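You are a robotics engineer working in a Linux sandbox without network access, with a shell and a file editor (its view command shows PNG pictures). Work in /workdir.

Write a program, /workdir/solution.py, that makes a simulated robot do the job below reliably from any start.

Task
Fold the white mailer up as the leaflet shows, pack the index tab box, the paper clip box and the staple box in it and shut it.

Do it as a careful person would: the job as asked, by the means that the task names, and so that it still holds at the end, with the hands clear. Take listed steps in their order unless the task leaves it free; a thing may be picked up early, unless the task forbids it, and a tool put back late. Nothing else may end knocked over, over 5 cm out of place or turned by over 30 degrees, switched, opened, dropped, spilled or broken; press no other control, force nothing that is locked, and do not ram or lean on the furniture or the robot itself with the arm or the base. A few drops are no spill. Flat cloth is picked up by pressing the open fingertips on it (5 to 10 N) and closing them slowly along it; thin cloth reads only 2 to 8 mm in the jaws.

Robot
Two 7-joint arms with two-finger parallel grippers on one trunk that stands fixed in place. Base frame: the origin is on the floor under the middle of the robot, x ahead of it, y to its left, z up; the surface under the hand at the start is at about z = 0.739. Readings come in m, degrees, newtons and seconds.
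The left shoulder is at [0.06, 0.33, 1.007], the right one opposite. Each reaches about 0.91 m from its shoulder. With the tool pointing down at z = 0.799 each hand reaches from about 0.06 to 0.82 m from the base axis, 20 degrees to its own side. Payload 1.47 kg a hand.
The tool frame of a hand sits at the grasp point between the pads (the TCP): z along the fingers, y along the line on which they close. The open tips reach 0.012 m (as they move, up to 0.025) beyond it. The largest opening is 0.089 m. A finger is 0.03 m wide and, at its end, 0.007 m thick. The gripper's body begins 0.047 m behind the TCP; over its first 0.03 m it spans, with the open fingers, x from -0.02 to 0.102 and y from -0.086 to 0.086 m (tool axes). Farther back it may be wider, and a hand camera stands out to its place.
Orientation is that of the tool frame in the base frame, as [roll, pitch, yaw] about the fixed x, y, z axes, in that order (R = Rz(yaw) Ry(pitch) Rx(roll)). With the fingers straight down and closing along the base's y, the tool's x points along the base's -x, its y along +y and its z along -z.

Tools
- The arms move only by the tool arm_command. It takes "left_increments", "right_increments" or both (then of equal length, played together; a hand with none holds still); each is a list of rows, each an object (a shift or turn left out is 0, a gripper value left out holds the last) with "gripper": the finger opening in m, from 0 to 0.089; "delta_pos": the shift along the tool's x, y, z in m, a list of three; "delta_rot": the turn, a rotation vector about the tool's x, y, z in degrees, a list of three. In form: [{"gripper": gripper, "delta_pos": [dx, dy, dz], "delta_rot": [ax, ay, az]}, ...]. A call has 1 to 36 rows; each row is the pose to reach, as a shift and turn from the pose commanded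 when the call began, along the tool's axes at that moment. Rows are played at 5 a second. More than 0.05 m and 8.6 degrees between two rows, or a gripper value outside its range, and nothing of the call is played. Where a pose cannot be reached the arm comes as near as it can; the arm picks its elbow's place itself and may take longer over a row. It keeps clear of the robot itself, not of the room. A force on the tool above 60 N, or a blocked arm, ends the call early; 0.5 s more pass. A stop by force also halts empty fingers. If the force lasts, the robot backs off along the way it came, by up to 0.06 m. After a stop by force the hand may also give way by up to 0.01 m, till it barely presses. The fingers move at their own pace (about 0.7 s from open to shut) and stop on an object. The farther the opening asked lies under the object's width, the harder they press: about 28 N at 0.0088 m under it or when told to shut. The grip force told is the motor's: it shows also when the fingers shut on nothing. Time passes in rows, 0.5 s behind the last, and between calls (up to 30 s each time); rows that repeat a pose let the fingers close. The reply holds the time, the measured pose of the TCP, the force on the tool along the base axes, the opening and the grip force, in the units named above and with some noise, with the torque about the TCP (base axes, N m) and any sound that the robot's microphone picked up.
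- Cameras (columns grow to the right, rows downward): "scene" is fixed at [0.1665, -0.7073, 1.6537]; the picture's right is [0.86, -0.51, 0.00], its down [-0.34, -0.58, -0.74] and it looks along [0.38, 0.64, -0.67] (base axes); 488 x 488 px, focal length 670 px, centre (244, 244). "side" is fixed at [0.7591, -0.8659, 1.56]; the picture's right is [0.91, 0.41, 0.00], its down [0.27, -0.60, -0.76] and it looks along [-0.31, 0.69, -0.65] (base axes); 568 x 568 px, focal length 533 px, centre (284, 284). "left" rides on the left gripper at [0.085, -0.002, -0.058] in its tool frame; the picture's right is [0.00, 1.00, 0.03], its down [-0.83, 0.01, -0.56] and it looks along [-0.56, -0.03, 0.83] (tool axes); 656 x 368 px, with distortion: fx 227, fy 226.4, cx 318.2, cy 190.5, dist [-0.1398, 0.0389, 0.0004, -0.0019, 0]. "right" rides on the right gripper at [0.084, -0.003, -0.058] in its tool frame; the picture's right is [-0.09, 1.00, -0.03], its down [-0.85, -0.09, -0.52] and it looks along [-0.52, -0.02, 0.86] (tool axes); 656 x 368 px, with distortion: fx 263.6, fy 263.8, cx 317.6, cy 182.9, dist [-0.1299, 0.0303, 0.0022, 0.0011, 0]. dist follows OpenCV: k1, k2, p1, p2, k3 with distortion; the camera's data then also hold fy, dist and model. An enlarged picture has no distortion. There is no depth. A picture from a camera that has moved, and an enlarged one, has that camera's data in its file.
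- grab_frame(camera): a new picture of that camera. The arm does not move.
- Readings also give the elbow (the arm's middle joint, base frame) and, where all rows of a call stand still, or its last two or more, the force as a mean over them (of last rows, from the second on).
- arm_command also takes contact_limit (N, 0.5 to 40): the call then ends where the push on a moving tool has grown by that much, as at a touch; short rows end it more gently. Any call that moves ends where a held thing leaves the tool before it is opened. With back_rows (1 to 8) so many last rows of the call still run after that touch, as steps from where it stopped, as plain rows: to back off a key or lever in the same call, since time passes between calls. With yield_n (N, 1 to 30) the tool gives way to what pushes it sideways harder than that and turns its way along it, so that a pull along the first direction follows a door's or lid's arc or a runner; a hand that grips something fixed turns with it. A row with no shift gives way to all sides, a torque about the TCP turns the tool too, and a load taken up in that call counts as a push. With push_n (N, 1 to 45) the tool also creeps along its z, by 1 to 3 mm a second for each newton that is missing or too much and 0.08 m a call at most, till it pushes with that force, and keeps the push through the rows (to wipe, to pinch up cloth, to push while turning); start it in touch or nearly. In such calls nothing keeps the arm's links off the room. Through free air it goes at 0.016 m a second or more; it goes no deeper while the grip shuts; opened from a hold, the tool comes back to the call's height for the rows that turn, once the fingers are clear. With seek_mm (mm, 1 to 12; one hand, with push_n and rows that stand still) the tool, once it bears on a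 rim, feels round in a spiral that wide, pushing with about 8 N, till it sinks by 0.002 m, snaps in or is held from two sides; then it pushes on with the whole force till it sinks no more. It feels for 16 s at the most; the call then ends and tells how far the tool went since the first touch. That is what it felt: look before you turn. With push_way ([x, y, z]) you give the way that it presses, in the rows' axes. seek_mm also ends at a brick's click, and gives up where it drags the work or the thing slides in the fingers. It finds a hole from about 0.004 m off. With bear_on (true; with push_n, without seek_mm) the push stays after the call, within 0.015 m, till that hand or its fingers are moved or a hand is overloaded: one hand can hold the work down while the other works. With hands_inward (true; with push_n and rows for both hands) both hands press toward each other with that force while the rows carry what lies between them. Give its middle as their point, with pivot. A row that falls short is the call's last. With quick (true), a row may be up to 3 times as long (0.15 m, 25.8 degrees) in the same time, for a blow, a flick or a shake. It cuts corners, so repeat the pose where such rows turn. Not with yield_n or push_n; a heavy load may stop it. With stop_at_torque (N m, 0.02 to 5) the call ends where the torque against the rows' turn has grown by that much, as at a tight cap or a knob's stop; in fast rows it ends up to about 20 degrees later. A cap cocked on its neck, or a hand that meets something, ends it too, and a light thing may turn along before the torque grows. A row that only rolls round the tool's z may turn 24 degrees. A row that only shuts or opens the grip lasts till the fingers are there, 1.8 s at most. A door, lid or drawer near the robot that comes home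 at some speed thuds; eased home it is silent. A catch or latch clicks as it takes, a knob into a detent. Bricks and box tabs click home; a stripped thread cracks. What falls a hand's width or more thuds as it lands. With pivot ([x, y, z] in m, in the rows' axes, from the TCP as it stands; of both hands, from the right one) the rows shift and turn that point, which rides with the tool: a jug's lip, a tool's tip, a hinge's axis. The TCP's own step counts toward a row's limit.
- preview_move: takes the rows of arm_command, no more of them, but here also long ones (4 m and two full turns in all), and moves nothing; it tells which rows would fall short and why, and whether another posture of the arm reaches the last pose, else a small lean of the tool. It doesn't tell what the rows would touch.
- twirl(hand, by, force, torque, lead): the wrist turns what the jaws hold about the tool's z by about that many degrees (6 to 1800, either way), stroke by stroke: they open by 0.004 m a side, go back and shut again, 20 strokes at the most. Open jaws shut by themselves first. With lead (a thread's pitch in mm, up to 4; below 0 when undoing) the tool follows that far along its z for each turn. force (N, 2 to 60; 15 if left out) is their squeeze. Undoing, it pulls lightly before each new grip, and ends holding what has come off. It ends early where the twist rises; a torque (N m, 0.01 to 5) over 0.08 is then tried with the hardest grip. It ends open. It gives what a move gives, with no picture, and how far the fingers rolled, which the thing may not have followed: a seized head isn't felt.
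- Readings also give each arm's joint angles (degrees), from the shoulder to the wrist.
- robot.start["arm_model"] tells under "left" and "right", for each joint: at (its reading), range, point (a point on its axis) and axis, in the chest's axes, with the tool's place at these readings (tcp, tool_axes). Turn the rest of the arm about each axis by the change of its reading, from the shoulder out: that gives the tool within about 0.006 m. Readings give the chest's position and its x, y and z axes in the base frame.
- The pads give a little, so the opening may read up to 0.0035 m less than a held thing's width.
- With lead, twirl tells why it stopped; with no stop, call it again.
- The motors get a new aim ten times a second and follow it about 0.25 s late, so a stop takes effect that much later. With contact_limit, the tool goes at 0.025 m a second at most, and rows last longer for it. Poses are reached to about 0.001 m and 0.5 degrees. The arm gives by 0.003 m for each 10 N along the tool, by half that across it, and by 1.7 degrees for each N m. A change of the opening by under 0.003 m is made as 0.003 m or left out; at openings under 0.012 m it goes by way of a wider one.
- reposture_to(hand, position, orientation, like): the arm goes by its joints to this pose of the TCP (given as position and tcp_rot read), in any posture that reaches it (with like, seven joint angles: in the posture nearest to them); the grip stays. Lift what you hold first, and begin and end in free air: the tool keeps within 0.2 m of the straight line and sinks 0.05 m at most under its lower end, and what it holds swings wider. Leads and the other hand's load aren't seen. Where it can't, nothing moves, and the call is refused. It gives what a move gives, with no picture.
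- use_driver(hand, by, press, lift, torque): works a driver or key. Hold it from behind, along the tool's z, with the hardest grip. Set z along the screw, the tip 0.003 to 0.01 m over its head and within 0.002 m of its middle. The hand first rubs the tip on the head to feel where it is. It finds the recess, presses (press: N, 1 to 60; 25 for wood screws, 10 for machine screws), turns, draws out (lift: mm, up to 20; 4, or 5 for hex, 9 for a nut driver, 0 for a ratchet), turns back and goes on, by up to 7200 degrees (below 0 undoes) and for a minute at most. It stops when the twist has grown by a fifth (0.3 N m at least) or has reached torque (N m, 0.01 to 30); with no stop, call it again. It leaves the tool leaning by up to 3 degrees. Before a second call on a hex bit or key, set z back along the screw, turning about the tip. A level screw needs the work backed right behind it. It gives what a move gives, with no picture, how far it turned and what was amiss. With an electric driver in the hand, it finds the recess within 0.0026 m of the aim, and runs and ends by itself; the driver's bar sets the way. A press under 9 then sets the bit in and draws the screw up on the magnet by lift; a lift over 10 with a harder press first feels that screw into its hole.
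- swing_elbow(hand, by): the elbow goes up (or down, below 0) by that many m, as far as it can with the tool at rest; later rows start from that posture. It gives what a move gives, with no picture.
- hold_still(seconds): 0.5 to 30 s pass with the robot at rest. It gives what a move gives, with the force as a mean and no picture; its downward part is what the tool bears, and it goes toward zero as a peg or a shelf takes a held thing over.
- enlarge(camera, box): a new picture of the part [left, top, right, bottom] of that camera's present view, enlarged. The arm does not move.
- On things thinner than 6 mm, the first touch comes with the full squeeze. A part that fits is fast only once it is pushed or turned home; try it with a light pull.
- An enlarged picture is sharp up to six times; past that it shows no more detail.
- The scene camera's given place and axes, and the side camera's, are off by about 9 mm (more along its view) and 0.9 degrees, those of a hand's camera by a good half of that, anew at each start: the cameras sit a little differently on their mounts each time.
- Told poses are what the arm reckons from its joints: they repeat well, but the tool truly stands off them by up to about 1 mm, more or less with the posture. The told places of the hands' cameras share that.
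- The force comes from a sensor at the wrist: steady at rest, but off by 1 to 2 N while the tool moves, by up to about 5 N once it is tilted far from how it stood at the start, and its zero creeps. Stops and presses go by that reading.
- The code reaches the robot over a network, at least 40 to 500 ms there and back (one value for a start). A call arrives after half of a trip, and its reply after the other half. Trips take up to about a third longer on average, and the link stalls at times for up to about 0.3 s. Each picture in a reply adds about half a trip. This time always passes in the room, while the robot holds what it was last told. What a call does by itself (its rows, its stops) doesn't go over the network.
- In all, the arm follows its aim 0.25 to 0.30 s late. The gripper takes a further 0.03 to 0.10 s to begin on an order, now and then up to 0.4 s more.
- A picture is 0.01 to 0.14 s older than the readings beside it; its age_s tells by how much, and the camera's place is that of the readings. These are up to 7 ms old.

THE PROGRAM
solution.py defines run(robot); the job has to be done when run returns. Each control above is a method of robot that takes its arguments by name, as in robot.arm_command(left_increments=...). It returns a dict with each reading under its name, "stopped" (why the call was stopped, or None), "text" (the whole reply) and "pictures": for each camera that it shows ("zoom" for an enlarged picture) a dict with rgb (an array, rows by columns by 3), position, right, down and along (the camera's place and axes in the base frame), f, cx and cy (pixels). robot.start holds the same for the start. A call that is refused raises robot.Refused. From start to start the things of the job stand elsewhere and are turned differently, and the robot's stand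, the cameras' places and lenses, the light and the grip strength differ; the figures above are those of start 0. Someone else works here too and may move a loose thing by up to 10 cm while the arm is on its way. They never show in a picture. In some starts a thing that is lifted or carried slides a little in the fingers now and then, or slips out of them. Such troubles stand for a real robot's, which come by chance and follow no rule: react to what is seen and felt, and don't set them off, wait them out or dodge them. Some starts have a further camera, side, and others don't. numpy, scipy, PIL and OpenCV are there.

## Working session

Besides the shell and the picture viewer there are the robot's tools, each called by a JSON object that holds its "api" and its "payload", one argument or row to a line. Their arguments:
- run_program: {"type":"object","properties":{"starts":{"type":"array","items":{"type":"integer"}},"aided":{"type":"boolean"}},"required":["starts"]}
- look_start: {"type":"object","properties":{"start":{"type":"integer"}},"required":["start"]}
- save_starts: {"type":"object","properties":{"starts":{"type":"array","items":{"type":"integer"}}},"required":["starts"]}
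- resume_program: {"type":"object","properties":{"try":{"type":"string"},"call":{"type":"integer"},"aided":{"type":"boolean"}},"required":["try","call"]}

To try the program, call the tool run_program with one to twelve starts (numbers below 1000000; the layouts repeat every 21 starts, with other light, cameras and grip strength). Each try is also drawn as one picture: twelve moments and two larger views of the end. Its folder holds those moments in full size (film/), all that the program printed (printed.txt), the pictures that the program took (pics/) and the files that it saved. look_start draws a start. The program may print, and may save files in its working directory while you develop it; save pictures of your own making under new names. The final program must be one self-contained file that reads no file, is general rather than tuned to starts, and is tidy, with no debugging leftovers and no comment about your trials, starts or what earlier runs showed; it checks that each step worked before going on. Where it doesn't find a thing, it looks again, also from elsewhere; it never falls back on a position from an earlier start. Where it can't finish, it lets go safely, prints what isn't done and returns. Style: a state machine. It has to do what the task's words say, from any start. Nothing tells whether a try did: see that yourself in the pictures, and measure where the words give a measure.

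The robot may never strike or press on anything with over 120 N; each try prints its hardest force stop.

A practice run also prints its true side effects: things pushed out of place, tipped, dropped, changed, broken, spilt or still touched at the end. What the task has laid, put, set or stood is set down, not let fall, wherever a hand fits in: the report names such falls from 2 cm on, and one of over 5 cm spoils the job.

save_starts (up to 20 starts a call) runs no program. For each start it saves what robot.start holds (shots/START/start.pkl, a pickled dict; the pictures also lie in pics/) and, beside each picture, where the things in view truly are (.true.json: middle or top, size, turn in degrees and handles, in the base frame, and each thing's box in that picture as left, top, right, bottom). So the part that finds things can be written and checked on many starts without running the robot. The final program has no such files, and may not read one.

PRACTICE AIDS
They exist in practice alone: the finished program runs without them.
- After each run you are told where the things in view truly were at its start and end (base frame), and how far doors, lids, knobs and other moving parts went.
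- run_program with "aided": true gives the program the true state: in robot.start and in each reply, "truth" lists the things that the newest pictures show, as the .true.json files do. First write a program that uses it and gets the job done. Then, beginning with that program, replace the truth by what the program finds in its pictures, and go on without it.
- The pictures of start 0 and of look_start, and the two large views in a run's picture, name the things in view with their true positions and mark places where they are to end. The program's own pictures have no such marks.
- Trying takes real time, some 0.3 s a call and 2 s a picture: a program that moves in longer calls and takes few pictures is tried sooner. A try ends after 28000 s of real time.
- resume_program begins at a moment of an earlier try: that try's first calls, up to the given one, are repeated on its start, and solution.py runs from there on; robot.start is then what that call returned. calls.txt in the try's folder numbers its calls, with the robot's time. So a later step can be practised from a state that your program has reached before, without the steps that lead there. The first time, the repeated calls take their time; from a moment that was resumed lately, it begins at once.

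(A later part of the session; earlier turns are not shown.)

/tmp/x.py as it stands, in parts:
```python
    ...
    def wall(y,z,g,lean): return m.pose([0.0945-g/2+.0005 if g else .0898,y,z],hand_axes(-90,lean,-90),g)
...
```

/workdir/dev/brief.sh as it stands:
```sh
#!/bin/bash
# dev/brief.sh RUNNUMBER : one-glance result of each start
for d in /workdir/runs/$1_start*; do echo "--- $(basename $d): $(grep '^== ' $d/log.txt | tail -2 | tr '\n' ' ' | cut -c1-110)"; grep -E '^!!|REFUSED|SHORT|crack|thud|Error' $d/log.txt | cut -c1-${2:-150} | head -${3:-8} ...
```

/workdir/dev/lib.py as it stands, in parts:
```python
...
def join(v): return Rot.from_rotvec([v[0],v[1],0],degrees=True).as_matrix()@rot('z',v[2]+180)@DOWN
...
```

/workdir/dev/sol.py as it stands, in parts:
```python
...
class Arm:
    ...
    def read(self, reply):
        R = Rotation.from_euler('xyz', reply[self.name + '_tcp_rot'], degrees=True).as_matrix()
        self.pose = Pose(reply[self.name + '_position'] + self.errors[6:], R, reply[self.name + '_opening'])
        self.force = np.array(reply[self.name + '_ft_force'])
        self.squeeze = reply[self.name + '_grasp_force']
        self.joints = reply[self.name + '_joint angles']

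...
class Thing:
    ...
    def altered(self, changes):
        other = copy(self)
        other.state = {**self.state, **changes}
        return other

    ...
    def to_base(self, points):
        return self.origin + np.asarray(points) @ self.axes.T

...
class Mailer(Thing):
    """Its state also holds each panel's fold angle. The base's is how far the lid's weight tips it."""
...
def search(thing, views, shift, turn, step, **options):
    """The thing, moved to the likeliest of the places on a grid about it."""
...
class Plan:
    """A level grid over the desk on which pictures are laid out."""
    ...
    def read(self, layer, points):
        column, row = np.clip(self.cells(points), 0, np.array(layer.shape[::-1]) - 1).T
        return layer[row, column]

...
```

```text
truly, at the start (base frame, m): white mailer middle [0.519, 0.037, 0.746], turned 1.0 degrees; index tab box middle [0.798, -0.237, 0.753], turned -95.0 degrees; white mailer inside top [0.519, 0.041, 0.748], turned 1.0 degrees; paper clip box middle [0.622, 0.343, 0.754], turned 101.0 degrees; staple box middle [0.659, -0.111, 0.753], turned 19.0 degrees; white mailer left front ear middle [0.407, -0.051, 0.746], turned to -0.0 degrees (shut 90.0, open 0.0); white mailer front wall middle [0.521, -0.05, 0.746], turned to 0.0 degrees (shut 90.0, open 0.0); white mailer left lid wing middle [0.408, 0.205, 0.746], turned to 0.0 degrees (shut 90.0, open 0.0); white mailer left back ear middle [0.403, 0.119, 0.746], turned to 0.0 degrees (shut 90.0, open 0.0); white mailer lid middle [0.514, 0.208, 0.746], turned to -0.0 degrees (shut 90.0, open 0.0); white mailer back wall middle [0.516, 0.123, 0.746], turned to -0.0 degrees (shut 90.0, open 0.0); white mailer left outer wall middle [0.393, 0.033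, 0.746], turned to -0.0 degrees (shut 90.0, open 0.0); white mailer tuck flap middle [0.512, 0.289, 0.746], turned to -0.0 degrees (shut 90.0, open 0.0); white mailer left wall top middle [0.357, 0.032, 0.746], turned to 0.0 degrees (shut 90.0, open 0.0); white mailer left inner wall middle [0.322, 0.032, 0.746], turned to 0.0 degrees (shut 90.0, open 0.0); white mailer right front ear middle [0.635, -0.046, 0.746], turned to -0.0 degrees (shut 90.0, open 0.0)
truly, at the end (base frame, m): white mailer middle [0.431, -0.001, 0.746], turned 89.0 degrees; index tab box middle [0.427, -0.002, 0.756], turned 179.0 degrees; white mailer inside top [0.427, -0.001, 0.748], turned 89.0 degrees; paper clip box middle [0.426, -0.002, 0.773], turned 179.0 degrees; staple box middle [0.427, -0.001, 0.789], turned -1.0 degrees; white mailer left wall top middle [0.429, -0.092, 0.811], turned to 93.8 degrees (shut 90.0, open 0.0); white mailer right wall top middle [0.433, 0.089, 0.811], turned to 92.4 degrees (shut 90.0, open 0.0); white mailer right front ear middle [0.464, 0.088, 0.778], turned to 89.5 degrees (shut 90.0, open 0.0); white mailer left front ear middle [0.46, -0.092, 0.778], turned to 89.6 degrees (shut 90.0, open 0.0); white mailer left outer wall middle [0.429, -0.095, 0.779], turned to 89.6 degrees (shut 90.0, open 0.0); white mailer right outer wall middle [0.433, 0.092, 0.779], turned to 89.6 degrees (shut 90.0, open 0.0); white mailer left inner wall middle [0.429, -0.088, 0.779], turned to 85.5 degrees (shut 90.0, open 0.0); white mailer right inner wall middle [0.433, 0.085, 0.779], turned to 87.0 degrees (shut 90.0, open 0.0); white mailer left lid wing middle [0.428, -0.084, 0.785], turned to 89.0 degrees (shut 90.0, open 0.0); white mailer right lid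 wing middle [0.432, 0.081, 0.785], turned to 89.1 degrees (shut 90.0, open 0.0); white mailer left back ear middle [0.4, -0.091, 0.777], turned to 89.5 degrees (shut 90.0, open 0.0)
truly, parts that move: white mailer left front ear turns from 90 (shut) to 0 (open) degrees: -0 at the start, -7.5 to 172 on the way, 89.6 at the end; white mailer front wall turns from 90 (shut) to 0 (open) degrees: 0 at the start, 0 to 140.5 on the way, 89.2 at the end; white mailer left lid wing turns from 90 (shut) to 0 (open) degrees: 0 at the start, 0 to 96.9 on the way, 89 at the end; white mailer left back ear turns from 90 (shut) to 0 (open) degrees: 0 at the start, -10.3 to 170.3 on the way, 89.5 at the end; white mailer lid turns from 90 (shut) to 0 (open) degrees: -0 at the start, -8.2 to 91.4 on the way, 91.4 at the end; white mailer back wall turns from 90 (shut) to 0 (open) degrees: -0 at the start, -0 to 141.8 on the way, 91.2 at the end; white mailer left outer wall turns from 90 (shut) to 0 (open) degrees: -0 at the start, -0.1 to 90.5 on the way, 89.6 at the end; white mailer tuck flap turns from 90 (shut) to 0 (open) degrees: -0 at the start, -2 to 108.2 on the way, 88.2 at the end
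The mailer is folded, packed and shut.

start 221: the program ran to its end; ended at 995 s after 583 calls; force stops 0; side effects: none; picture: runs/109_start221/film.png
truly, at the start (base frame, m): white mailer middle [0.624, 0.21, 0.739], turned 63.0 degrees; index tab box middle [0.808, 0.156, 0.745], turned 106.0 degrees; white mailer inside top [0.62, 0.212, 0.74], turned 63.0 degrees; paper clip box middle [0.517, -0.147, 0.746], turned -44.0 degrees; staple box middle [0.758, 0.005, 0.745], turned -167.0 degrees; white mailer left lid wing middle [0.423, 0.195, 0.739], turned to 0.0 degrees (shut 90.0, open 0.0); white mailer tuck flap middle [0.4, 0.326, 0.739], turned to -0.0 degrees (shut 90.0, open 0.0); white mailer lid middle [0.472, 0.289, 0.739], turned to -0.0 degrees (shut 90.0, open 0.0); white mailer left back ear middle [0.496, 0.148, 0.739], turned to 0.0 degrees (shut 90.0, open 0.0); white mailer back wall middle [0.547, 0.25, 0.739], turned to -0.0 degrees (shut 90.0, open 0.0); white mailer right lid wing middle [0.52, 0.383, 0.739], turned to 0.0 degrees (shut 90.0, open 0.0); white mailer left inner wall middle [0.533, 0.035, 0.739], turned to 0.0 degrees (shut 90.0, open 0.0); white mailer right back ear middle [0.601, 0.35, 0.739], turned to 0.0 degrees (shut 90.0, open 0.0); white mailer left outer wall middle [0.566, 0.098, 0.739], turned to -0.0 degrees (shut 90.0, open 0.0); white mailer left wall top middle [0.549, 0.066, 0.739], turned to 0.0 degrees (shut 90.0, open 0.0)
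truly, at the end (base frame, m): white mailer middle [0.437, 0.0, 0.739], turned 90.0 degrees; index tab box middle [0.438, 0.0, 0.748], turned -179.0 degrees; white mailer inside top [0.433, 0.0, 0.74], turned 90.0 degrees; paper clip box middle [0.434, -0.001, 0.765], turned -1.0 degrees; staple box middle [0.433, -0.001, 0.781], turned 179.0 degrees; white mailer left wall top middle [0.437, -0.09, 0.804], turned to 94.7 degrees (shut 90.0, open 0.0); white mailer right wall top middle [0.437, 0.09, 0.804], turned to 92.9 degrees (shut 90.0, open 0.0); white mailer left front ear middle [0.467, -0.09, 0.77], turned to 89.5 degrees (shut 90.0, open 0.0); white mailer right front ear middle [0.467, 0.09, 0.77], turned to 89.5 degrees (shut 90.0, open 0.0); white mailer left outer wall middle [0.437, -0.094, 0.772], turned to 89.6 degrees (shut 90.0, open 0.0); white mailer right outer wall middle [0.437, 0.093, 0.772], turned to 89.6 degrees (shut 90.0, open 0.0); white mailer left inner wall middle [0.437, -0.087, 0.771], turned to 84.8 degrees (shut 90.0, open 0.0); white mailer left lid wing middle [0.435, -0.083, 0.778], turned to 88.9 degrees (shut 90.0, open 0.0); white mailer right inner wall middle [0.437, 0.086, 0.772], turned to 86.4 degrees (shut 90.0, open 0.0); white mailer right lid wing middle [0.435, 0.082, 0.778], turned to 89.1 degrees (shut 90.0, open 0.0); white mailer left back ear middle [0.407, -0.09, 0.77], turned to 89.5 degrees (shut 90.0, open 0.0)
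truly, parts that move: white mailer left lid wing turns from 90 (shut) to 0 (open) degrees: 0 at the start, 0 to 96.5 on the way, 88.9 at the end; white mailer tuck flap turns from 90 (shut) to 0 (open) degrees: -0 at the start, -1.4 to 107 on the way, 88.2 at the end; white mailer lid turns from 90 (shut) to 0 (open) degrees: -0 at the start, -9.4 to 91.4 on the way, 91.4 at the end; white mailer left back ear turns from 90 (shut) to 0 (open) degrees: 0 at the start, -25.3 to 166.5 on the way, 89.5 at the end; white mailer back wall turns from 90 (shut) to 0 (open) degrees: -0 at the start, -0 to 146.9 on the way, 91.2 at the end; white mailer right lid wing turns from 90 (shut) to 0 (open) degrees: 0 at the start, 0 to 98.3 on the way, 89.1 at the end; white mailer left inner wall turns from 90 (shut) to 0 (open) degrees: 0 at the start, 0 to 102.4 on the way, 84.8 at the end; white mailer right back ear turns from 90 (shut) to 0 (open) degrees: 0 at the start, -25.3 to 157.9 on the way, 89.5 at the end
The mailer is folded, packed and shut.

start 222: the program ran to its end; ended at 1083 s after 670 calls; force stops 0; side effects: none; picture: runs/109_start222/film.png
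truly, at the start (base frame, m): white mailer middle [0.513, 0.039, 0.737], turned -90.0 degrees; index tab box middle [0.878, -0.277, 0.743], turned -166.0 degrees; white mailer inside top [0.517, 0.039, 0.739], turned -90.0 degrees; paper clip box middle [0.651, -0.209, 0.744], turned 108.0 degrees; staple box middle [0.388, 0.296, 0.744], turned -135.0 degrees; white mailer left front ear middle [0.428, 0.153, 0.737], turned to -0.0 degrees (shut 90.0, open 0.0); white mailer left outer wall middle [0.513, 0.165, 0.737], turned to -0.0 degrees (shut 90.0, open 0.0); white mailer front wall middle [0.427, 0.039, 0.737], turned to 0.0 degrees (shut 90.0, open 0.0); white mailer left wall top middle [0.513, 0.201, 0.737], turned to 0.0 degrees (shut 90.0, open 0.0); white mailer left inner wall middle [0.513, 0.236, 0.737], turned to 0.0 degrees (shut 90.0, open 0.0); white mailer right inner wall middle [0.513, -0.158, 0.737], turned to 0.0 degrees (shut 90.0, open 0.0); white mailer right wall top middle [0.513, -0.123, 0.737], turned to 0.0 degrees (shut 90.0, open 0.0); white mailer right front ear middle [0.428, -0.075, 0.737], turned to -0.0 degrees (shut 90.0, open 0.0); white mailer left back ear middle [0.598, 0.152, 0.737], turned to 0.0 degrees (shut 90.0, open 0.0); white mailer right outer wall middle [0.513, -0.087, 0.737], turned to -0.0 degrees (shut 90.0, open 0.0); white mailer back wall middle [0.599, 0.039, 0.737], turned to -0.0 degrees (shut 90.0, open 0.0)
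truly, at the end (base frame, m): white mailer middle [0.443, 0.0, 0.737], turned 89.0 degrees; index tab box middle [0.44, 0.0, 0.746], turned 179.0 degrees; white mailer inside top [0.439, 0.0, 0.739], turned 89.0 degrees; paper clip box middle [0.435, -0.001, 0.762], turned -1.0 degrees; staple box middle [0.437, -0.001, 0.779], turned 179.0 degrees; white mailer left wall top middle [0.442, -0.091, 0.802], turned to 94.5 degrees (shut 90.0, open 0.0); white mailer right wall top middle [0.444, 0.09, 0.802], turned to 92.7 degrees (shut 90.0, open 0.0); white mailer left front ear middle [0.472, -0.091, 0.769], turned to 89.6 degrees (shut 90.0, open 0.0); white mailer right front ear middle [0.475, 0.089, 0.769], turned to 89.5 degrees (shut 90.0, open 0.0); white mailer left outer wall middle [0.442, -0.094, 0.77], turned to 89.6 degrees (shut 90.0, open 0.0); white mailer right outer wall middle [0.444, 0.093, 0.77], turned to 89.6 degrees (shut 90.0, open 0.0); white mailer left inner wall middle [0.442, -0.087, 0.77], turned to 85.6 degrees (shut 90.0, open 0.0); white mailer left lid wing middle [0.441, -0.083, 0.776], turned to 88.3 degrees (shut 90.0, open 0.0); white mailer right inner wall middle [0.444, 0.086, 0.77], turned to 86.7 degrees (shut 90.0, open 0.0); white mailer right lid wing middle [0.443, 0.082, 0.776], turned to 89.1 degrees (shut 90.0, open 0.0); white mailer left back ear middle [0.412, -0.09, 0.768], turned to 89.5 degrees (shut 90.0, open 0.0)
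truly, parts that move: white mailer left front ear turns from 90 (shut) to 0 (open) degrees: -0 at the start, -21.1 to 172 on the way, 89.6 at the end; white mailer left outer wall turns from 90 (shut) to 0 (open) degrees: -0 at the start, -0.1 to 90.5 on the way, 89.6 at the end; white mailer front wall turns from 90 (shut) to 0 (open) degrees: 0 at the start, 0 to 145.7 on the way, 89.2 at the end; white mailer left wall top turns from 90 (shut) to 0 (open) degrees: 0 at the start, 0 to 99.4 on the way, 94.5 at the end; white mailer left inner wall turns from 90 (shut) to 0 (open) degrees: 0 at the start, 0 to 109.6 on the way, 85.6 at the end; white mailer right inner wall turns from 90 (shut) to 0 (open) degrees: 0 at the start, 0 to 108.2 on the way, 86.7 at the end; white mailer right wall top turns from 90 (shut) to 0 (open) degrees: 0 at the start, 0 to 98.7 on the way, 92.7 at the end; white mailer right front ear turns from 90 (shut) to 0 (open) degrees: -0 at the start, -21.1 to 172 on the way, 89.5 at the end
Could not make room: the box has slipped out of the fingers.
Could not pack the staple box: the box has slipped out of the fingers.
The mailer is folded, packed and shut.

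start 224: the program ran to its end; ended at 525 s after 370 calls; force stops 0; side effects: none; picture: runs/109_start224/film.png
truly, at the start (base frame, m): white mailer middle [0.558, 0.147, 0.746], turned 135.0 degrees; index tab box middle [0.694, -0.142, 0.752], turned -158.0 degrees; white mailer inside top [0.555, 0.144, 0.748], turned 135.0 degrees; paper clip box middle [0.811, -0.004, 0.754], turned 24.0 degrees; staple box middle [0.713, 0.35, 0.753], turned -49.0 degrees; white mailer right wall top middle [0.443, 0.261, 0.746], turned to 0.0 degrees (shut 90.0, open 0.0); white mailer right outer wall middle [0.468, 0.236, 0.746], turned to -0.0 degrees (shut 90.0, open 0.0); white mailer right inner wall middle [0.418, 0.286, 0.746], turned to 0.0 degrees (shut 90.0, open 0.0); white mailer right front ear middle [0.537, 0.287, 0.746], turned to -0.0 degrees (shut 90.0, open 0.0); white mailer right back ear middle [0.417, 0.167, 0.746], turned to 0.0 degrees (shut 90.0, open 0.0); white mailer front wall middle [0.618, 0.208, 0.746], turned to 0.0 degrees (shut 90.0, open 0.0); white mailer back wall middle [0.497, 0.085, 0.746], turned to -0.0 degrees (shut 90.0, open 0.0); white mailer right lid wing middle [0.362, 0.1, 0.746], turned to 0.0 degrees (shut 90.0, open 0.0); white mailer left lid wing middle [0.512, -0.049, 0.746], turned to 0.0 degrees (shut 90.0, open 0.0); white mailer tuck flap middle [0.38, -0.033, 0.746], turned to -0.0 degrees (shut 90.0, open 0.0); white mailer lid middle [0.437, 0.025, 0.746], turned to -0.0 degrees (shut 90.0, open 0.0)
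truly, at the end (base frame, m): white mailer middle [0.565, -0.036, 0.746], turned 90.0 degrees; index tab box middle [0.698, -0.41, 0.752], turned 178.0 degrees; white mailer inside top [0.561, -0.036, 0.748], turned 90.0 degrees; paper clip box middle [0.559, -0.47, 0.754], turned -16.0 degrees; staple box middle [0.713, 0.35, 0.753], turned -49.0 degrees; white mailer left inner wall middle [0.566, -0.233, 0.746], turned to -0.0 degrees (shut 90.0, open 0.0); white mailer left wall top middle [0.566, -0.198, 0.746], turned to 0.0 degrees (shut 90.0, open 0.0); white mailer left outer wall middle [0.566, -0.162, 0.746], turned to -0.0 degrees (shut 90.0, open 0.0); white mailer left front ear middle [0.649, -0.149, 0.757], turned to 0.0 degrees (shut 90.0, open 0.0); white mailer left back ear middle [0.481, -0.15, 0.747], turned to 0.4 degrees (shut 90.0, open 0.0); white mailer left lid wing middle [0.394, -0.142, 0.746], turned to 0.0 degrees (shut 90.0, open 0.0); white mailer right inner wall middle [0.565, 0.161, 0.746], turned to 0.0 degrees (shut 90.0, open 0.0); white mailer front wall middle [0.65, -0.036, 0.758], turned to 20.5 degrees (shut 90.0, open 0.0); white mailer back wall middle [0.479, -0.036, 0.746], turned to 0.0 degrees (shut 90.0, open 0.0); white mailer right wall top middle [0.565, 0.126, 0.746], turned to 0.0 degrees (shut 90.0, open 0.0); white mailer right front ear middle [0.648, 0.078, 0.757], turned to 0.1 degrees (shut 90.0, open 0.0)
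truly, parts that move: white mailer right wall top turns from 90 (shut) to 0 (open) degrees: 0 at the start, 0 to 0 on the way, 0 at the end; white mailer right outer wall turns from 90 (shut) to 0 (open) degrees: -0 at the start, -0 to -0 on the way, 0 at the end; white mailer right inner wall turns from 90 (shut) to 0 (open) degrees: 0 at the start, 0 to 0 on the way, 0 at the end; white mailer right front ear turns from 90 (shut) to 0 (open) degrees: -0 at the start, -0 to 0.1 on the way, 0.1 at the end; white mailer right back ear turns from 90 (shut) to 0 (open) degrees: 0 at the start, 0 to 0 on the way, 0 at the end; white mailer front wall turns from 90 (shut) to 0 (open) degrees: 0 at the start, 0 to 47.6 on the way, 20.5 at the end; white mailer back wall turns from 90 (shut) to 0 (open) degrees: -0 at the start, -0 to -0 on the way, 0 at the end; white mailer right lid wing turns from 90 (shut) to 0 (open) degrees: 0 at the start, 0 to 0 on the way, 0 at the end
Could not lift the back wall: it has slipped off the finger.
Could not lift the back wall: it has slipped off the finger.
Could not lift the back wall: it has slipped off the finger.
Could not lift the back wall: it has slipped off the finger.
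Not done: lift the back wall, fold the back wall, fold the front wall, fold the first ears, fold the other ears, lock the first side, lock the other side, place the tray, pack the index tab box, pack the paper clip box, pack the staple box, fold the wings, fold the tuck flap, tuck the flap in, press the lid home.
```

```bash
cd /workdir && dev/brief.sh 109 | cut -c1-170 && awk '/^== lift the front/{on=1} on' runs/109_start224/log.txt | cut -c1-150 | head -90
```

```text
--- 109_start210: == END == time 810 real 1270 cpu 67 
--- 109_start211: == END == time 792 real 1225 cpu 69 
--- 109_start213: == END == time 1006 real 1480 cpu 68 
--- 109_start214: == END == time 916 real 1355 cpu 71 
!! FAILURE pack the paper clip box : the box has slipped out of the fingers
--- 109_start216: == END == time 889 real 1318 cpu 72 
!! FAILURE pack the staple box : the box has slipped out of the fingers
--- 109_start217: == END == time 864 real 1311 cpu 63 
--- 109_start218: == END == time 846 real 1285 cpu 67 
--- 109_start219: == END == time 754 real 1190 cpu 66 
--- 109_start220: == END == time 922 real 1383 cpu 82 
--- 109_start221: == END == time 994 real 1464 cpu 72 
--- 109_start222: == END == time 1082 real 1524 cpu 81 
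!! FAILURE make room : the box has slipped out of the fingers
!! FAILURE pack the staple box : the box has slipped out of the fingers
--- 109_start224: == END == time 525 real 736 cpu 51 
!! FAILURE lift the back wall : it has slipped off the finger
!! FAILURE lift the back wall : it has slipped off the finger
!! FAILURE lift the back wall : it has slipped off the finger
!! FAILURE lift the back wall : it has slipped off the finger
== lift the front wall call 151 t=210 0.1 -1.6 12.1 0.5 0.1 0.1 -0.1 1.0 -1.1 | -2.9 1.7 -2.3 -0.3 -0.3 0.0 0.1 -1.0 -1.4 |
#152 t=212 rise L(211.2 -68.1 162.1) F(-1 1 -0) R(-210.7 -71.5 161.9) F(1 -0 -0)  |
#153 t=214 turn_hands L(281.7 -69.4 163.6) F(-2 1 -0) R(-212.0 -71.2 162.8) F(1 -0 0)  |
#154 t=216 unwind L(281.8 -71.5 162.7) F(-1 1 0)  |
#155 t=217 unwind L(283.1 -71.2 162.7) F(-2 1 0)  |
#156 t=220 unwind R(-220.8 -92.0 155.7) F(1 -0 1)  |
#157 t=222 unwind R(-221.3 -92.5 159.3) F(0 -0 0) o60.0  |
#158 t=224 approach L(0.2 27.8 25.9) F(-1 1 -0) R(-39.7 -96.1 82.8) F(0 -0 1) o60.0  |
  look20 0.93 err(1.0 0.2 0.2) 
#161 t=226 hold_down L(-0.6 29.3 4.9) F(-2 1 0)  |
#162 t=228 bear_down L(-0.0 29.3 3.8) F(-4 1 38)  |
#163 t=230 approach R(-40.1 -96.0 27.2) F(0 0 1) o60.0  |
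  look21 0.92 err(1.3 0.6 0.1) 
#166 t=231 feel_desk R(-39.6 -95.6 5.3) F(0 -0 1) o60.0  |
#167 t=232 feel_desk R(-39.1 -96.0 4.3) F(1 -0 1) o60.0  |
#168 t=233 feel_desk R(-39.9 -96.5 3.3) F(0 0 0) o60.0  |
#169 t=234 feel_desk R(-39.8 -96.0 2.8) F(0 0 0) o60.0  |
#170 t=234 feel_desk R(-39.1 -96.5 2.1) F(0 -0 1) o60.0  |
#171 t=235 feel_desk R(-39.1 -96.4 2.0) F(-0 0 3) o60.0  |
#172 t=236 pry R(-39.2 -87.6 1.8) F(0 -3 3) o61.2/2  |
#173 t=237 pry R(-39.4 -86.0 1.5) F(0 -11 1) o62.9/6  |
#174 t=238 pry R(-39.7 -85.5 1.6) F(0 -11 1) o63.3/6  |
#175 t=240 pry R(-40.3 -84.7 2.9) F(1 -11 0) o63.3/6  | y=-42
#176 t=241 pry R(-40.3 -83.0 15.3) F(0 -12 -0) o63.3/6  | front=12
#177 t=242 pry R(-40.5 -79.5 24.8) F(-0 -12 1) o63.3/6  | front=21
#178 t=244 pry R(-40.7 -63.0 49.2) F(1 -9 5) o62.9/5  | front=48
#179 t=246 pry R(-39.5 -97.0 55.5) F(0 -0 0) o60.0  | front=20
#180 t=247 pry_wall R(-39.7 -94.2 100.5) F(0 0 0) o60.0  |
  look22 0.91 err(0.7 1.2 0.4) 
  check front=21/20
== lift the back wall call 182 t=247
#183 t=250 approach R(-92.6 177.2 27.6) F(1 -1 0) o80.0  |
  look23 0.86 err(-0.2 0.8 0.6) 
#186 t=252 feel_desk R(-93.3 177.0 5.9) F(1 -0 0) o80.0  |
#187 t=253 feel_desk R(-93.0 177.1 4.0) F(0 -0 0) o80.0  |
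#188 t=254 feel_desk R(-92.7 177.8 3.2) F(0 -0 0) o80.0  |
#189 t=255 feel_desk R(-93.5 176.9 2.5) F(0 -0 1) o80.0  |
#190 t=255 feel_desk R(-93.4 177.5 1.6) F(0 -0 0) o80.0  |
#191 t=256 feel_desk R(-93.0 176.9 1.1) F(0 -0 0) o80.0  |
#192 t=257 feel_desk R(-92.9 177.4 0.5) F(0 -0 1) o80.0  |
#193 t=258 feel_desk R(-92.8 177.1 0.2) F(2 1 2) o80.4/1  |
#194 t=259 feel_desk R(-93.4 177.5 -0.2) F(0 0 3) o80.4  |
#195 t=260 pry R(-92.7 175.7 -0.5) F(0 14 6) o84.4/9  |
#196 t=261 pry R(-92.5 175.2 -0.5) F(0 19 4) o85.7/10  |
#197 t=262 pry R(-92.5 175.3 -0.6) F(-1 18 5) o85.1/11  |
#198 t=263 pry R(-92.9 176.6 -0.5) F(-1 12 -6) o81.5/4  |
#199 t=265 pry R(-91.3 164.8 38.6) F(0 -0 0) o79.6  |
#200 t=266 pry R(-93.1 154.4 63.0) F(1 -0 1) o79.6  |
#201 t=268 pry R(-97.8 103.6 122.5) F(1 -0 0) o79.6  |
#202 t=270 pry R(-93.4 182.8 93.0) F(0 -0 1) o79.6  |
#203 t=270 pry_wall R(-93.1 178.8 97.8) F(0 -0 0) o79.6  |
#204 t=275 approach R(-145.0 -0.6 27.2) F(1 -0 0)  |
  look24 0.87 err(0.6 0.4 0.4) 
#207 t=278 hold_down R(-146.0 0.0 5.6) F(1 -0 0)  |
#208 t=280 bear_down R(-146.2 0.1 5.4) F(3 3 42)  |
#209 t=282 lift_off L(-2.4 29.9 29.5) F(-1 1 -0)  |
#210 t=284 hold_side_panel L(209.3 -69.7 120.0) F(-2 1 -0)  |
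  look25 0.85 err(0.8 1.8 0.4) 
!! FAILURE lift the back wall : it has slipped off the finger
#213 t=289 let_go L(256.3 -68.8 199.5) F(-2 1 -0)  |
#214 t=293 let_go R(-194.0 1.1 82.8) F(1 -0 0)  | x=566 y=-40
#215 t=294 rise R(-193.7 0.9 163.0) F(1 -0 0)  |
#216 t=296 turn_hands L(281.7 -69.1 162.0) F(-2 1 -0) R(-202.4 0.7 163.0) F(1 -0 0)  |
#217 t=297 unwind L(282.5 -70.4 163.5) F(-2 1 0)  |
#218 t=298 unwind L(282.2 -69.9 162.2) F(-2 1 0)  |
#219 t=300 unwind R(-209.5 -70.0 162.2) F(1 -1 0)  |
#220 t=300 unwind R(-211.3 -69.7 163.2) F(1 -1 0)  |
#221 t=302 study L(211.0 -70.8 119.5) F(-1 1 -0) R(-209.1 -69.7 120.7) F(1 -0 0)  |
  look26 0.88 err(0.8 0.4 0.4) 
== lift the back wall call 223 t=302
#224 t=310 rise L(209.8 -71.2 162.2) F(-2 1 -1) R(-209.8 -70.1 162.1) F(1 -0 0)  |
#225 t=312 turn_hands L(282.0 -71.7 163.4) F(-2 1 -0) R(-210.2 -70.5 162.9) F(1 -0 0)  |
#226 t=313 unwind L(282.6 -70.4 163.3) F(-2 1 0)  |
#227 t=314 unwind L(282.2 -70.5 162.4) F(-2 1 0)  |
#228 t=317 unwind R(-218.7 178.7 155.9) F(0 0 0)  |
#229 t=319 unwind R(-218.7 178.1 164.7) F(0 -0 0) o80.4  |
#230 t=322 approach L(0.2 30.0 25.7) F(-1 1 0) R(-93.0 178.3 82.0) F(0 -0 0) o80.0  |
  look27 0.92 err(1.0 0.4 0.4) 
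#233 t=324 hold_down L(-1.0 31.0 5.2) F(-1 1 0)  |
#234 t=326 bear_down L(-0.4 30.9 3.7) F(-4 2 38)  |
#235 t=328 approach R(-92.7 176.7 27.5) F(1 0 0) o80.0  |
  look28 0.85 err(-0.7 0.5 0.6) 
#238 t=330 feel_desk R(-93.6 176.9 5.5) F(0 -0 1) o80.0  |
#239 t=331 feel_desk R(-93.4 176.8 4.1) F(0 0 0) o80.0  |
#240 t=332 feel_desk R(-93.4 177.4 3.2) F(0 -0 0) o80.0  |
#241 t=333 feel_desk R(-93.0 176.8 2.6) F(0 0 1) o80.0  |
#242 t=334 feel_desk R(-92.7 177.2 1.8) F(0 -0 0) o80.0  |
#243 t=335 feel_desk R(-93.2 176.5 0.8) F(0 -0 1) o80.0  |
#244 t=336 feel_desk R(-93.5 177.1 0.2) F(0 -0 0) o80.4  |
#245 t=336 feel_desk R(-93.4 177.0 -0.1) F(-0 0 2) o80.8/1  |
```

```bash
cd /workdir && ls runs/109_start224 runs/109_start224/film | head -50; awk '/^== lift the back wall call 223/{on=1} on' runs/109_start224/log.txt | grep -E 'pry ' | cut -c1-110; grep -n "desk_margin" -A32 src/d_vision.py | head -60
```

```text
runs/109_start224:
calls.txt
film
film.png
log.txt
looks.pkl
pics
printed.txt
solution.py
state_calibrate.pkl
state_lift the back wall.pkl
state_lift the front wall.pkl
state_make room.pkl
state_place the blank.pkl

runs/109_start224/film:
00_0s.png
01_33s.png
02_55s.png
03_84s.png
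04_107s.png
05_137s.png
06_173s.png
07_216s.png
08_266s.png
09_349s.png
10_433s.png
11_525s.png
#246 t=338 pry R(-92.7 175.2 -0.1) F(-0 14 4) o84.4/7  |
#247 t=339 pry R(-92.9 174.8 -0.3) F(-2 18 4) o85.7/9  |
#248 t=340 pry R(-93.0 175.0 -0.3) F(-1 16 4) o85.1/9  |
#249 t=341 pry R(-93.4 176.3 -0.0) F(-1 11 -8) o81.5/2  |
#250 t=342 pry R(-91.6 164.2 39.1) F(0 0 0) o80.4  |
#251 t=343 pry R(-92.8 153.8 63.9) F(1 -0 0) o80.4  |
#252 t=346 pry R(-97.1 104.0 123.1) F(1 -0 0) o80.4  |
#253 t=348 pry R(-93.3 182.1 93.2) F(1 -0 0) o80.4  |
#298 t=418 pry R(-92.7 175.9 -0.6) F(1 15 6) o84.7/9  |
#299 t=419 pry R(-92.8 175.5 -0.6) F(1 20 5) o86.1/12  |
#300 t=419 pry R(-92.9 175.8 -0.6) F(0 17 4) o85.1/10  |
#301 t=420 pry R(-93.0 177.1 -0.2) F(2 11 -6) o81.5/4  |
#302 t=422 pry R(-92.1 165.1 38.5) F(0 -0 0) o79.6  |
#303 t=423 pry R(-92.7 154.8 63.6) F(1 0 1) o80.0  |
#304 t=424 pry R(-97.1 104.3 122.7) F(1 -0 0) o79.6  |
#305 t=426 pry R(-93.5 183.2 93.3) F(1 0 0) o80.0  |
#351 t=493 pry R(-92.1 175.6 -0.8) F(0 14 6) o84.7/8  |
#352 t=494 pry R(-92.2 175.3 -0.8) F(0 19 4) o85.7/10  |
#353 t=495 pry R(-92.2 175.4 -0.7) F(-1 17 4) o85.1/9  |
#354 t=496 pry R(-92.5 176.8 -0.2) F(1 11 -6) o82.1/3  |
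#355 t=498 pry R(-92.1 165.2 37.7) F(1 0 0) o80.0  |
#356 t=499 pry R(-92.9 154.6 62.7) F(1 -0 1) o80.0  |
#357 t=501 pry R(-98.3 103.9 121.6) F(1 0 0) o80.0  |
#358 t=503 pry R(-92.8 182.9 91.5) F(1 -0 0) o80.0  |
320:def desk_margin(plan, views, mailer, boxes):
321-    """For each cell, how far it is from the desk's rim and from all that is no part of the job."""
322-    votes = 0
323-    for view in views:
324-        colour, shown = plan.lay_out(view, view.against_desk(mailer))
325-        even = cv2.morphologyEx(colour[..., 2], cv2.MORPH_GRADIENT, np.ones((3, 3))) < 0.3
326-        bare = even & (norm(colour[..., :2] * (1.5, 1)) < 0.17) & (abs(colour[..., 2] - 0.15) < 0.8)
327-        votes = votes + shown * np.where(bare, 1, -1)
328-    desk = (votes > 0) | (plan.distance_to(thing.outline() for thing in [mailer, *boxes]) < 0.015)
329-    labels = cv2.connectedComponents(cv2.morphologyEx(desk.astype(np.uint8), cv2.MORPH_OPEN, np.ones((5, 5))))[1]
330-    desk = binary_fill_holes(labels == plan.read(labels, mailer.origin))
331-    return cv2.distanceTransform(desk.astype(np.uint8), cv2.DIST_L2, 5) * plan.step
```

View /workdir/runs/109_start224/film.png

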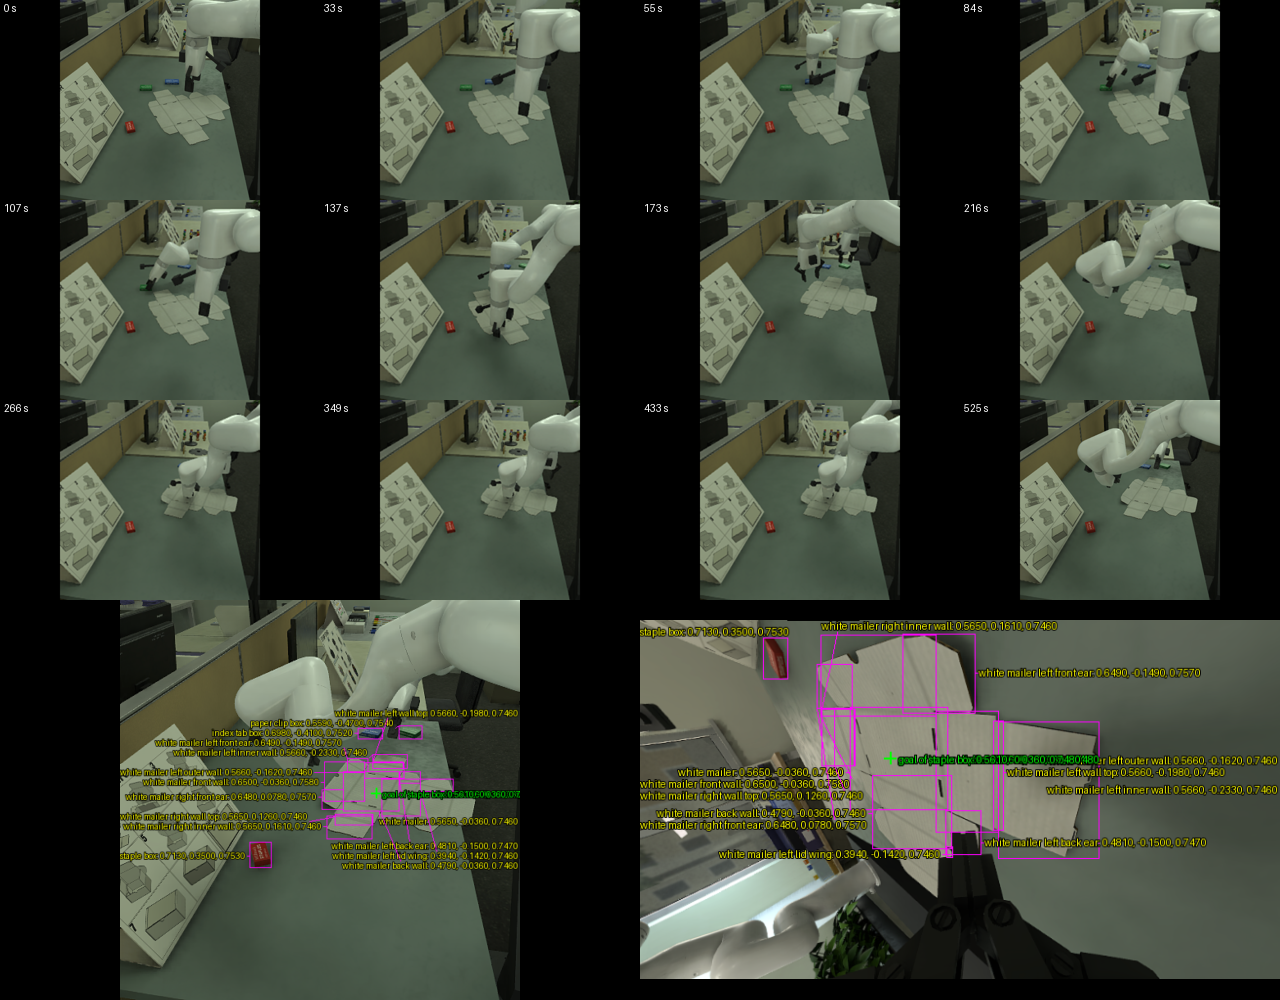

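```bash
cd /workdir && sed -n 270,320p src/d_vision.py; cat > /tmp/edge.py <<'EOF'
import pickle,glob,sys
from sol import *
import re
rows=[]
for f in sorted(glob.glob('/workdir/runs/*/state_lift the back wall.pkl')):
    run,st=re.search(r'runs/(\d+)_start(\d+)',f).groups()
    if int(run)<86: continue
    S=pickle.load(open(f,'rb')); m=Mailer(0,0,0,0).altered(S['mailer']); plan=Plan(m['z'],0.005)
    if S['margin'].shape!=plan.points.shape[:2]: continue
    p=m.to_base([-0.104,0.216,0])
    rows.append((int(st)%21,int(st),run,m['x'],m['y'],float(plan.read(S['margin'],p))))
from itertools import groupby
rows.sort()
for k,g in groupby(rows,key=lambda r:r[0]):
    seen={}
    for r in g: seen[r[1]]=r
    print(k,' '.join('%d:(%.0f %.0f m%.0f)'%(r[1],r[3]*1e3,r[4]*1e3,r[5]*1e3) for r in seen.values()))
EOF
dev/py /tmp/edge.py
```

```text
def find_mailer(known, views, unsure):
    """The mailer as these views show it, sought ever farther from its last place."""
    folded = [name for name, panel in PANELS.items()
              if name not in known.locked and (name in unsure or abs(known[name]) > 3 or known.state.get(panel.parent, 0) > 3)]
    closing, guesses = branch('lid') if known['tuck'] > 30 else [], []
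    steady = [name for name in PANELS if name not in closing]
    for grid in (0, 0, 1), (0.021, 8, 0.003), (0.11, 24, 0.005):
        found = search(known, views, *grid, only=steady) if folded or grid[0] < 0.1 else find_blank(views, known['z'])
        fit(found, views, dict(x=0.003, y=0.003, yaw=2), (6, 6, 3), only=steady)
        for name in folded:
            if name in unsure or agreement(found, views, only=branch(name)) < 0.7:
                if name in steady:
                    found.state[name] = scan_fold(found, views, name, 150 if name in unsure else 20)
                elif name == 'lid':
                    found = scan_lid(found, views, 100 if name in unsure else 9)
        fit(found, views, {'x': 0.003, 'y': 0.003, 'yaw': 2, **dict.fromkeys(folded, 3)})
        guesses.append((agreement(found, views), -grid[0], found))
        if guesses[-1][0] > 0.7:
            break
    return max(guesses)[2]


def sureness(box, views, mailer):
    """From 0 to 1: the pictures show the box's outline, and its colour within."""
    tracings = [tracing for tracing in trace(box, views, behind=mailer) if tracing.count > 15]
    colours = [np.percentile(t.view.sample(t.tint, (t.pixels - 3 * t.across)[None]), 75) for t in tracings]
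    return agreement(box, views, behind=mailer) * min(1, max(colours, default=0) / 0.15) * (abs(box['scale'] - 1) < 0.15)


def find_box(known, views, mailer):
    """The likeliest place of a small box."""
    plan, spots = Plan(known['z'] + 0.012, 0.005), []
    for view in views:
        laid = np.multiply(*plan.lay_out(view, np.clip(view.tint(known.name, mailer), 0, 0.3)))
        blobs = cv2.GaussianBlur(laid, (0, 0), 2.5) - 1.3 * cv2.GaussianBlur(laid, (0, 0), 9)
        for _ in range(2):
            _, peak, _, cell = cv2.minMaxLoc(blobs)
            cv2.circle(blobs, cell, 12, 0, -1)
            spots.append((peak, plan.place(cell), view))
    guesses = [known.altered({})]
    for peak, (x, y, _), view in sorted(spots, key=lambda spot: -spot[0])[:4]:
        tried = [search(known.altered(dict(x=x, y=y, yaw=yaw, scale=scale)), [view], 0.021, 12, 0.003, behind=mailer)
                 for yaw, scale in product(range(0, 180, 30), (0.95, 1.04))]
        guesses += sorted(tried, key=lambda box: agreement(box, [view], behind=mailer))[-2:]
    for box in guesses:
        fit(box, views, dict(x=0.005, y=0.005, yaw=6, scale=0.05), behind=mailer)
    return max(guesses, key=lambda box: sureness(box, views, mailer))


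def desk_margin(plan, views, mailer, boxes):
0 63:(531 -9 m56) 147:(537 -9 m69) 210:(536 -10 m68)
1 64:(538 -10 m46) 211:(540 -9 m50)
2 107:(536 -10 m35) 149:(535 -8 m36)
3 66:(537 -9 m105) 213:(536 -8 m105)
4 67:(536 -10 m70) 214:(534 -10 m69)
5 110:(525 -9 m70) 152:(527 -9 m70)
6 69:(531 -9 m50) 216:(536 -9 m55)
7 70:(538 -8 m73) 217:(541 -9 m75)
8 71:(529 -12 m56) 218:(528 -11 m55)
9 72:(539 -9 m27) 219:(537 -9 m25)
10 136:(522 -9 m65) 157:(516 -9 m60) 220:(518 -9 m60)
11 137:(532 -9 m72) 158:(527 -10 m66) 221:(528 -9 m66)
12 75:(532 -8 m80) 222:(529 -10 m85)
13 76:(529 -9 m70)
14 77:(568 -40 m0) 224:(568 -41 m0)
15 78:(523 -10 m80)
16 142:(530 -9 m30) 163:(528 -9 m25)
17 80:(520 -10 m65)
18 144:(531 -10 m40) 165:(535 -9 m43)
19 82:(527 -10 m40) 166:(528 -9 m45)
```

```bash
cd /workdir; ls -d runs/*_start14 runs/*_start77; cat > /tmp/edge2.py <<'EOF'
import pickle,glob,sys
from sol import *
for d in ('109_start224','109_start219','108_start163','108_start149'):
    S=pickle.load(open('/workdir/runs/%s/state_lift the back wall.pkl'%d,'rb')); m=Mailer(0,0,0,0).altered(S['mailer']); plan=Plan(m['z'],0.005)
    xs=np.arange(0.15,0.6,0.0025)
    print(d,[ (y,round(float(xs[np.argmax([plan.read(S['margin'],np.array([x,y]))>0 for x in xs])]),3)) for y in (-0.35,-0.3,-0.25,-0.2,-0.15,-0.1,-0.05,0,0.05,0.1,0.2,0.3)])
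EOF
dev/py /tmp/edge2.py; for d in runs/*_start14 runs/*_start77; do echo $d; awk '/^== lift the back/{on=1} /^== fold the back/{on=0} on' $d/log.txt | grep -E 'pry |!!' | head -6 | cut -c1-110; done
```

```text
runs/096_start77
109_start224 [(-0.35, 0.413), (-0.3, 0.398), (-0.25, 0.388), (-0.2, 0.373), (-0.15, 0.363), (-0.1, 0.348), (-0.05, 0.333), (0, 0.303), (0.05, 0.308), (0.1, 0.298), (0.2, 0.273), (0.3, 0.248)]
109_start219 [(-0.35, 0.238), (-0.3, 0.248), (-0.25, 0.258), (-0.2, 0.268), (-0.15, 0.283), (-0.1, 0.293), (-0.05, 0.303), (0, 0.313), (0.05, 0.328), (0.1, 0.338), (0.2, 0.363), (0.3, 0.388)]
108_start163 [(-0.35, 0.273), (-0.3, 0.273), (-0.25, 0.278), (-0.2, 0.278), (-0.15, 0.278), (-0.1, 0.283), (-0.05, 0.283), (0, 0.283), (0.05, 0.253), (0.1, 0.248), (0.2, 0.273), (0.3, 0.293)]
108_start149 [(-0.35, 0.248), (-0.3, 0.253), (-0.25, 0.263), (-0.2, 0.268), (-0.15, 0.278), (-0.1, 0.288), (-0.05, 0.298), (0, 0.303), (0.05, 0.313), (0.1, 0.323), (0.2, 0.338), (0.3, 0.358)]
runs/*_start14
runs/096_start77
#171 t=275 pry R(-91.9 169.2 1.6) F(-1 3 1) o81.3/2  |
#172 t=276 pry R(-92.0 166.9 1.8) F(-2 5 -0) o81.6/4  | x=571
#173 t=278 pry R(-92.4 166.0 1.6) F(-3 6 0) o81.9/4  | y=-38
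#174 t=279 pry R(-92.3 165.6 5.9) F(-2 6 0) o81.6/3  |
#175 t=280 pry R(-93.0 159.1 37.0) F(-3 6 0) o81.9/3  | x=573 w-=2 lid=8 back=8
#176 t=282 pry R(-93.4 150.2 60.3) F(-3 7 1) o81.9/4  | lid=14 back=14ls: cannot access 'runs/*_start14': No such file or directory
awk: fatal: cannot open file `runs/*_start14/log.txt' for reading: No such file or directory
```

```bash
cd /workdir && for s in 214 216 222; do echo "-- $s"; grep -B7 -A2 '^!! FAILURE' runs/109_start$s/log.txt | cut -c1-210; done
```

```text
-- 214
#449 t=682 pick_up L(356.8 -190.5 6.9) F(1 -0 -0) o47.3  |
#450 t=683 pick_up L(356.8 -190.5 6.7) F(1 -0 -0) o46.4/1  |
#451 t=684 pick_up L(356.8 -190.5 6.7) F(1 -0 -0) o46.4  |
#452 t=686 pick_up L(356.8 -190.5 6.7) F(1 -0 -0) o46.4/2  |
#453 t=687 pick_up L(356.8 -190.5 6.8) F(1 0 -0) o46.4/2  |
#454 t=688 pick_up L(357.4 -190.0 41.4) F(1 -0 -1) o46.4/27  | pap(650 346 775 y-43 t0)
#455 t=691 lower_into_tray L(138.4 -160.6 41.2) F(1 -0 -0) o45.1 stopped in row 11 (left hand): the held thing left the tool | pap(612 168 740 y-110 t0)
!! FAILURE pack the paper clip box : the box has slipped out of the fingers
#456 t=695 let_go L(140.4 -163.3 145.7) F(1 -0 0) o69.9  |
#457 t=700 let_go R(-419.6 69.1 342.9) F(-0 -0 0)  |
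-- 216
#484 t=697 pick_up R(-429.8 -262.7 5.4) F(1 0 -0) o40.3  |
#485 t=698 pick_up R(-429.9 -262.7 5.4) F(0 0 -0) o40.3/1  |
#486 t=699 pick_up R(-429.8 -262.7 5.4) F(1 0 -0) o40.3/1  |
#487 t=701 pick_up R(-429.9 -262.7 5.4) F(0 0 -0) o40.3/2  |
#488 t=702 pick_up R(-429.8 -262.6 5.3) F(0 0 -0) o40.0/2  |
#489 t=703 pick_up R(-430.0 -262.0 40.2) F(1 0 -1) o40.0/2  | sta(700 -430 780 y-5 t0)
#490 t=707 lower_into_tray R(0.6 -132.6 83.8) F(0 0 -1) o39.0 stopped in row 17 (right hand): the held thing left the tool | sta(567 1 745 y0 t0)
!! FAILURE pack the staple box : the box has slipped out of the fingers
#491 t=712 let_go R(0.7 -140.0 186.2) F(0 0 -1) o64.0  |
#492 t=715 let_go L(421.2 71.6 338.5) F(-0 -0 0)  |
-- 222
#31 t=58 pick_up R(319.6 354.6 11.8) F(-1 -0 0) o54.0  |
#32 t=59 pick_up R(319.7 354.6 11.8) F(-1 -0 0) o54.0/1  |
#33 t=61 pick_up R(319.8 354.5 11.9) F(-1 -0 0) o54.5/1  |
#34 t=62 pick_up R(319.9 354.6 11.8) F(-0 -0 0) o54.0/1  |
#35 t=64 pick_up R(320.0 354.6 11.8) F(-0 -0 0) o54.0/2  |
#36 t=65 pick_up R(319.7 354.3 46.6) F(-0 -0 -1) o53.5/2  | ind(874 -279 763 y-165 t24)
#37 t=68 park R(399.5 177.4 47.0) F(-0 -0 0) o53.3  | ind(815 -306 743 y-166 t0)
!! FAILURE make room : the box has slipped out of the fingers
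#38 t=73 let_go L(-382.2 -133.3 339.8) F(-0 -0 0)  |
#39 t=77 let_go R(404.2 139.7 142.3) F(-0 -0 -0) o78.0  |
--
#557 t=893 pick_up L(307.7 54.8 6.0) F(0 -0 0) o40.1  |
#558 t=894 pick_up L(307.7 54.8 6.0) F(0 -0 0) o39.6/1  |
#559 t=895 pick_up L(307.7 54.8 6.0) F(0 -0 0) o40.1/1  |
#560 t=897 pick_up L(307.7 54.8 6.0) F(0 -0 0) o39.6/1  |
#561 t=898 pick_up L(307.7 54.8 6.0) F(0 -0 0) o39.6/2  |
#562 t=900 pick_up L(307.8 55.8 40.7) F(0 -0 -1) o39.6/2  | sta(388 296 779 y-135 t0)
#563 t=905 lower_into_tray L(0.6 -132.3 83.4) F(0 -0 -0) o38.9  | sta(498 283 744 y-164 t0)
!! FAILURE pack the staple box : the box has slipped out of the fingers
#564 t=908 let_go R(-417.1 72.0 338.9) F(2 -0 -1)  |
#565 t=912 let_go L(0.5 -139.6 187.3) F(-0 -0 -1) o63.6  |
```

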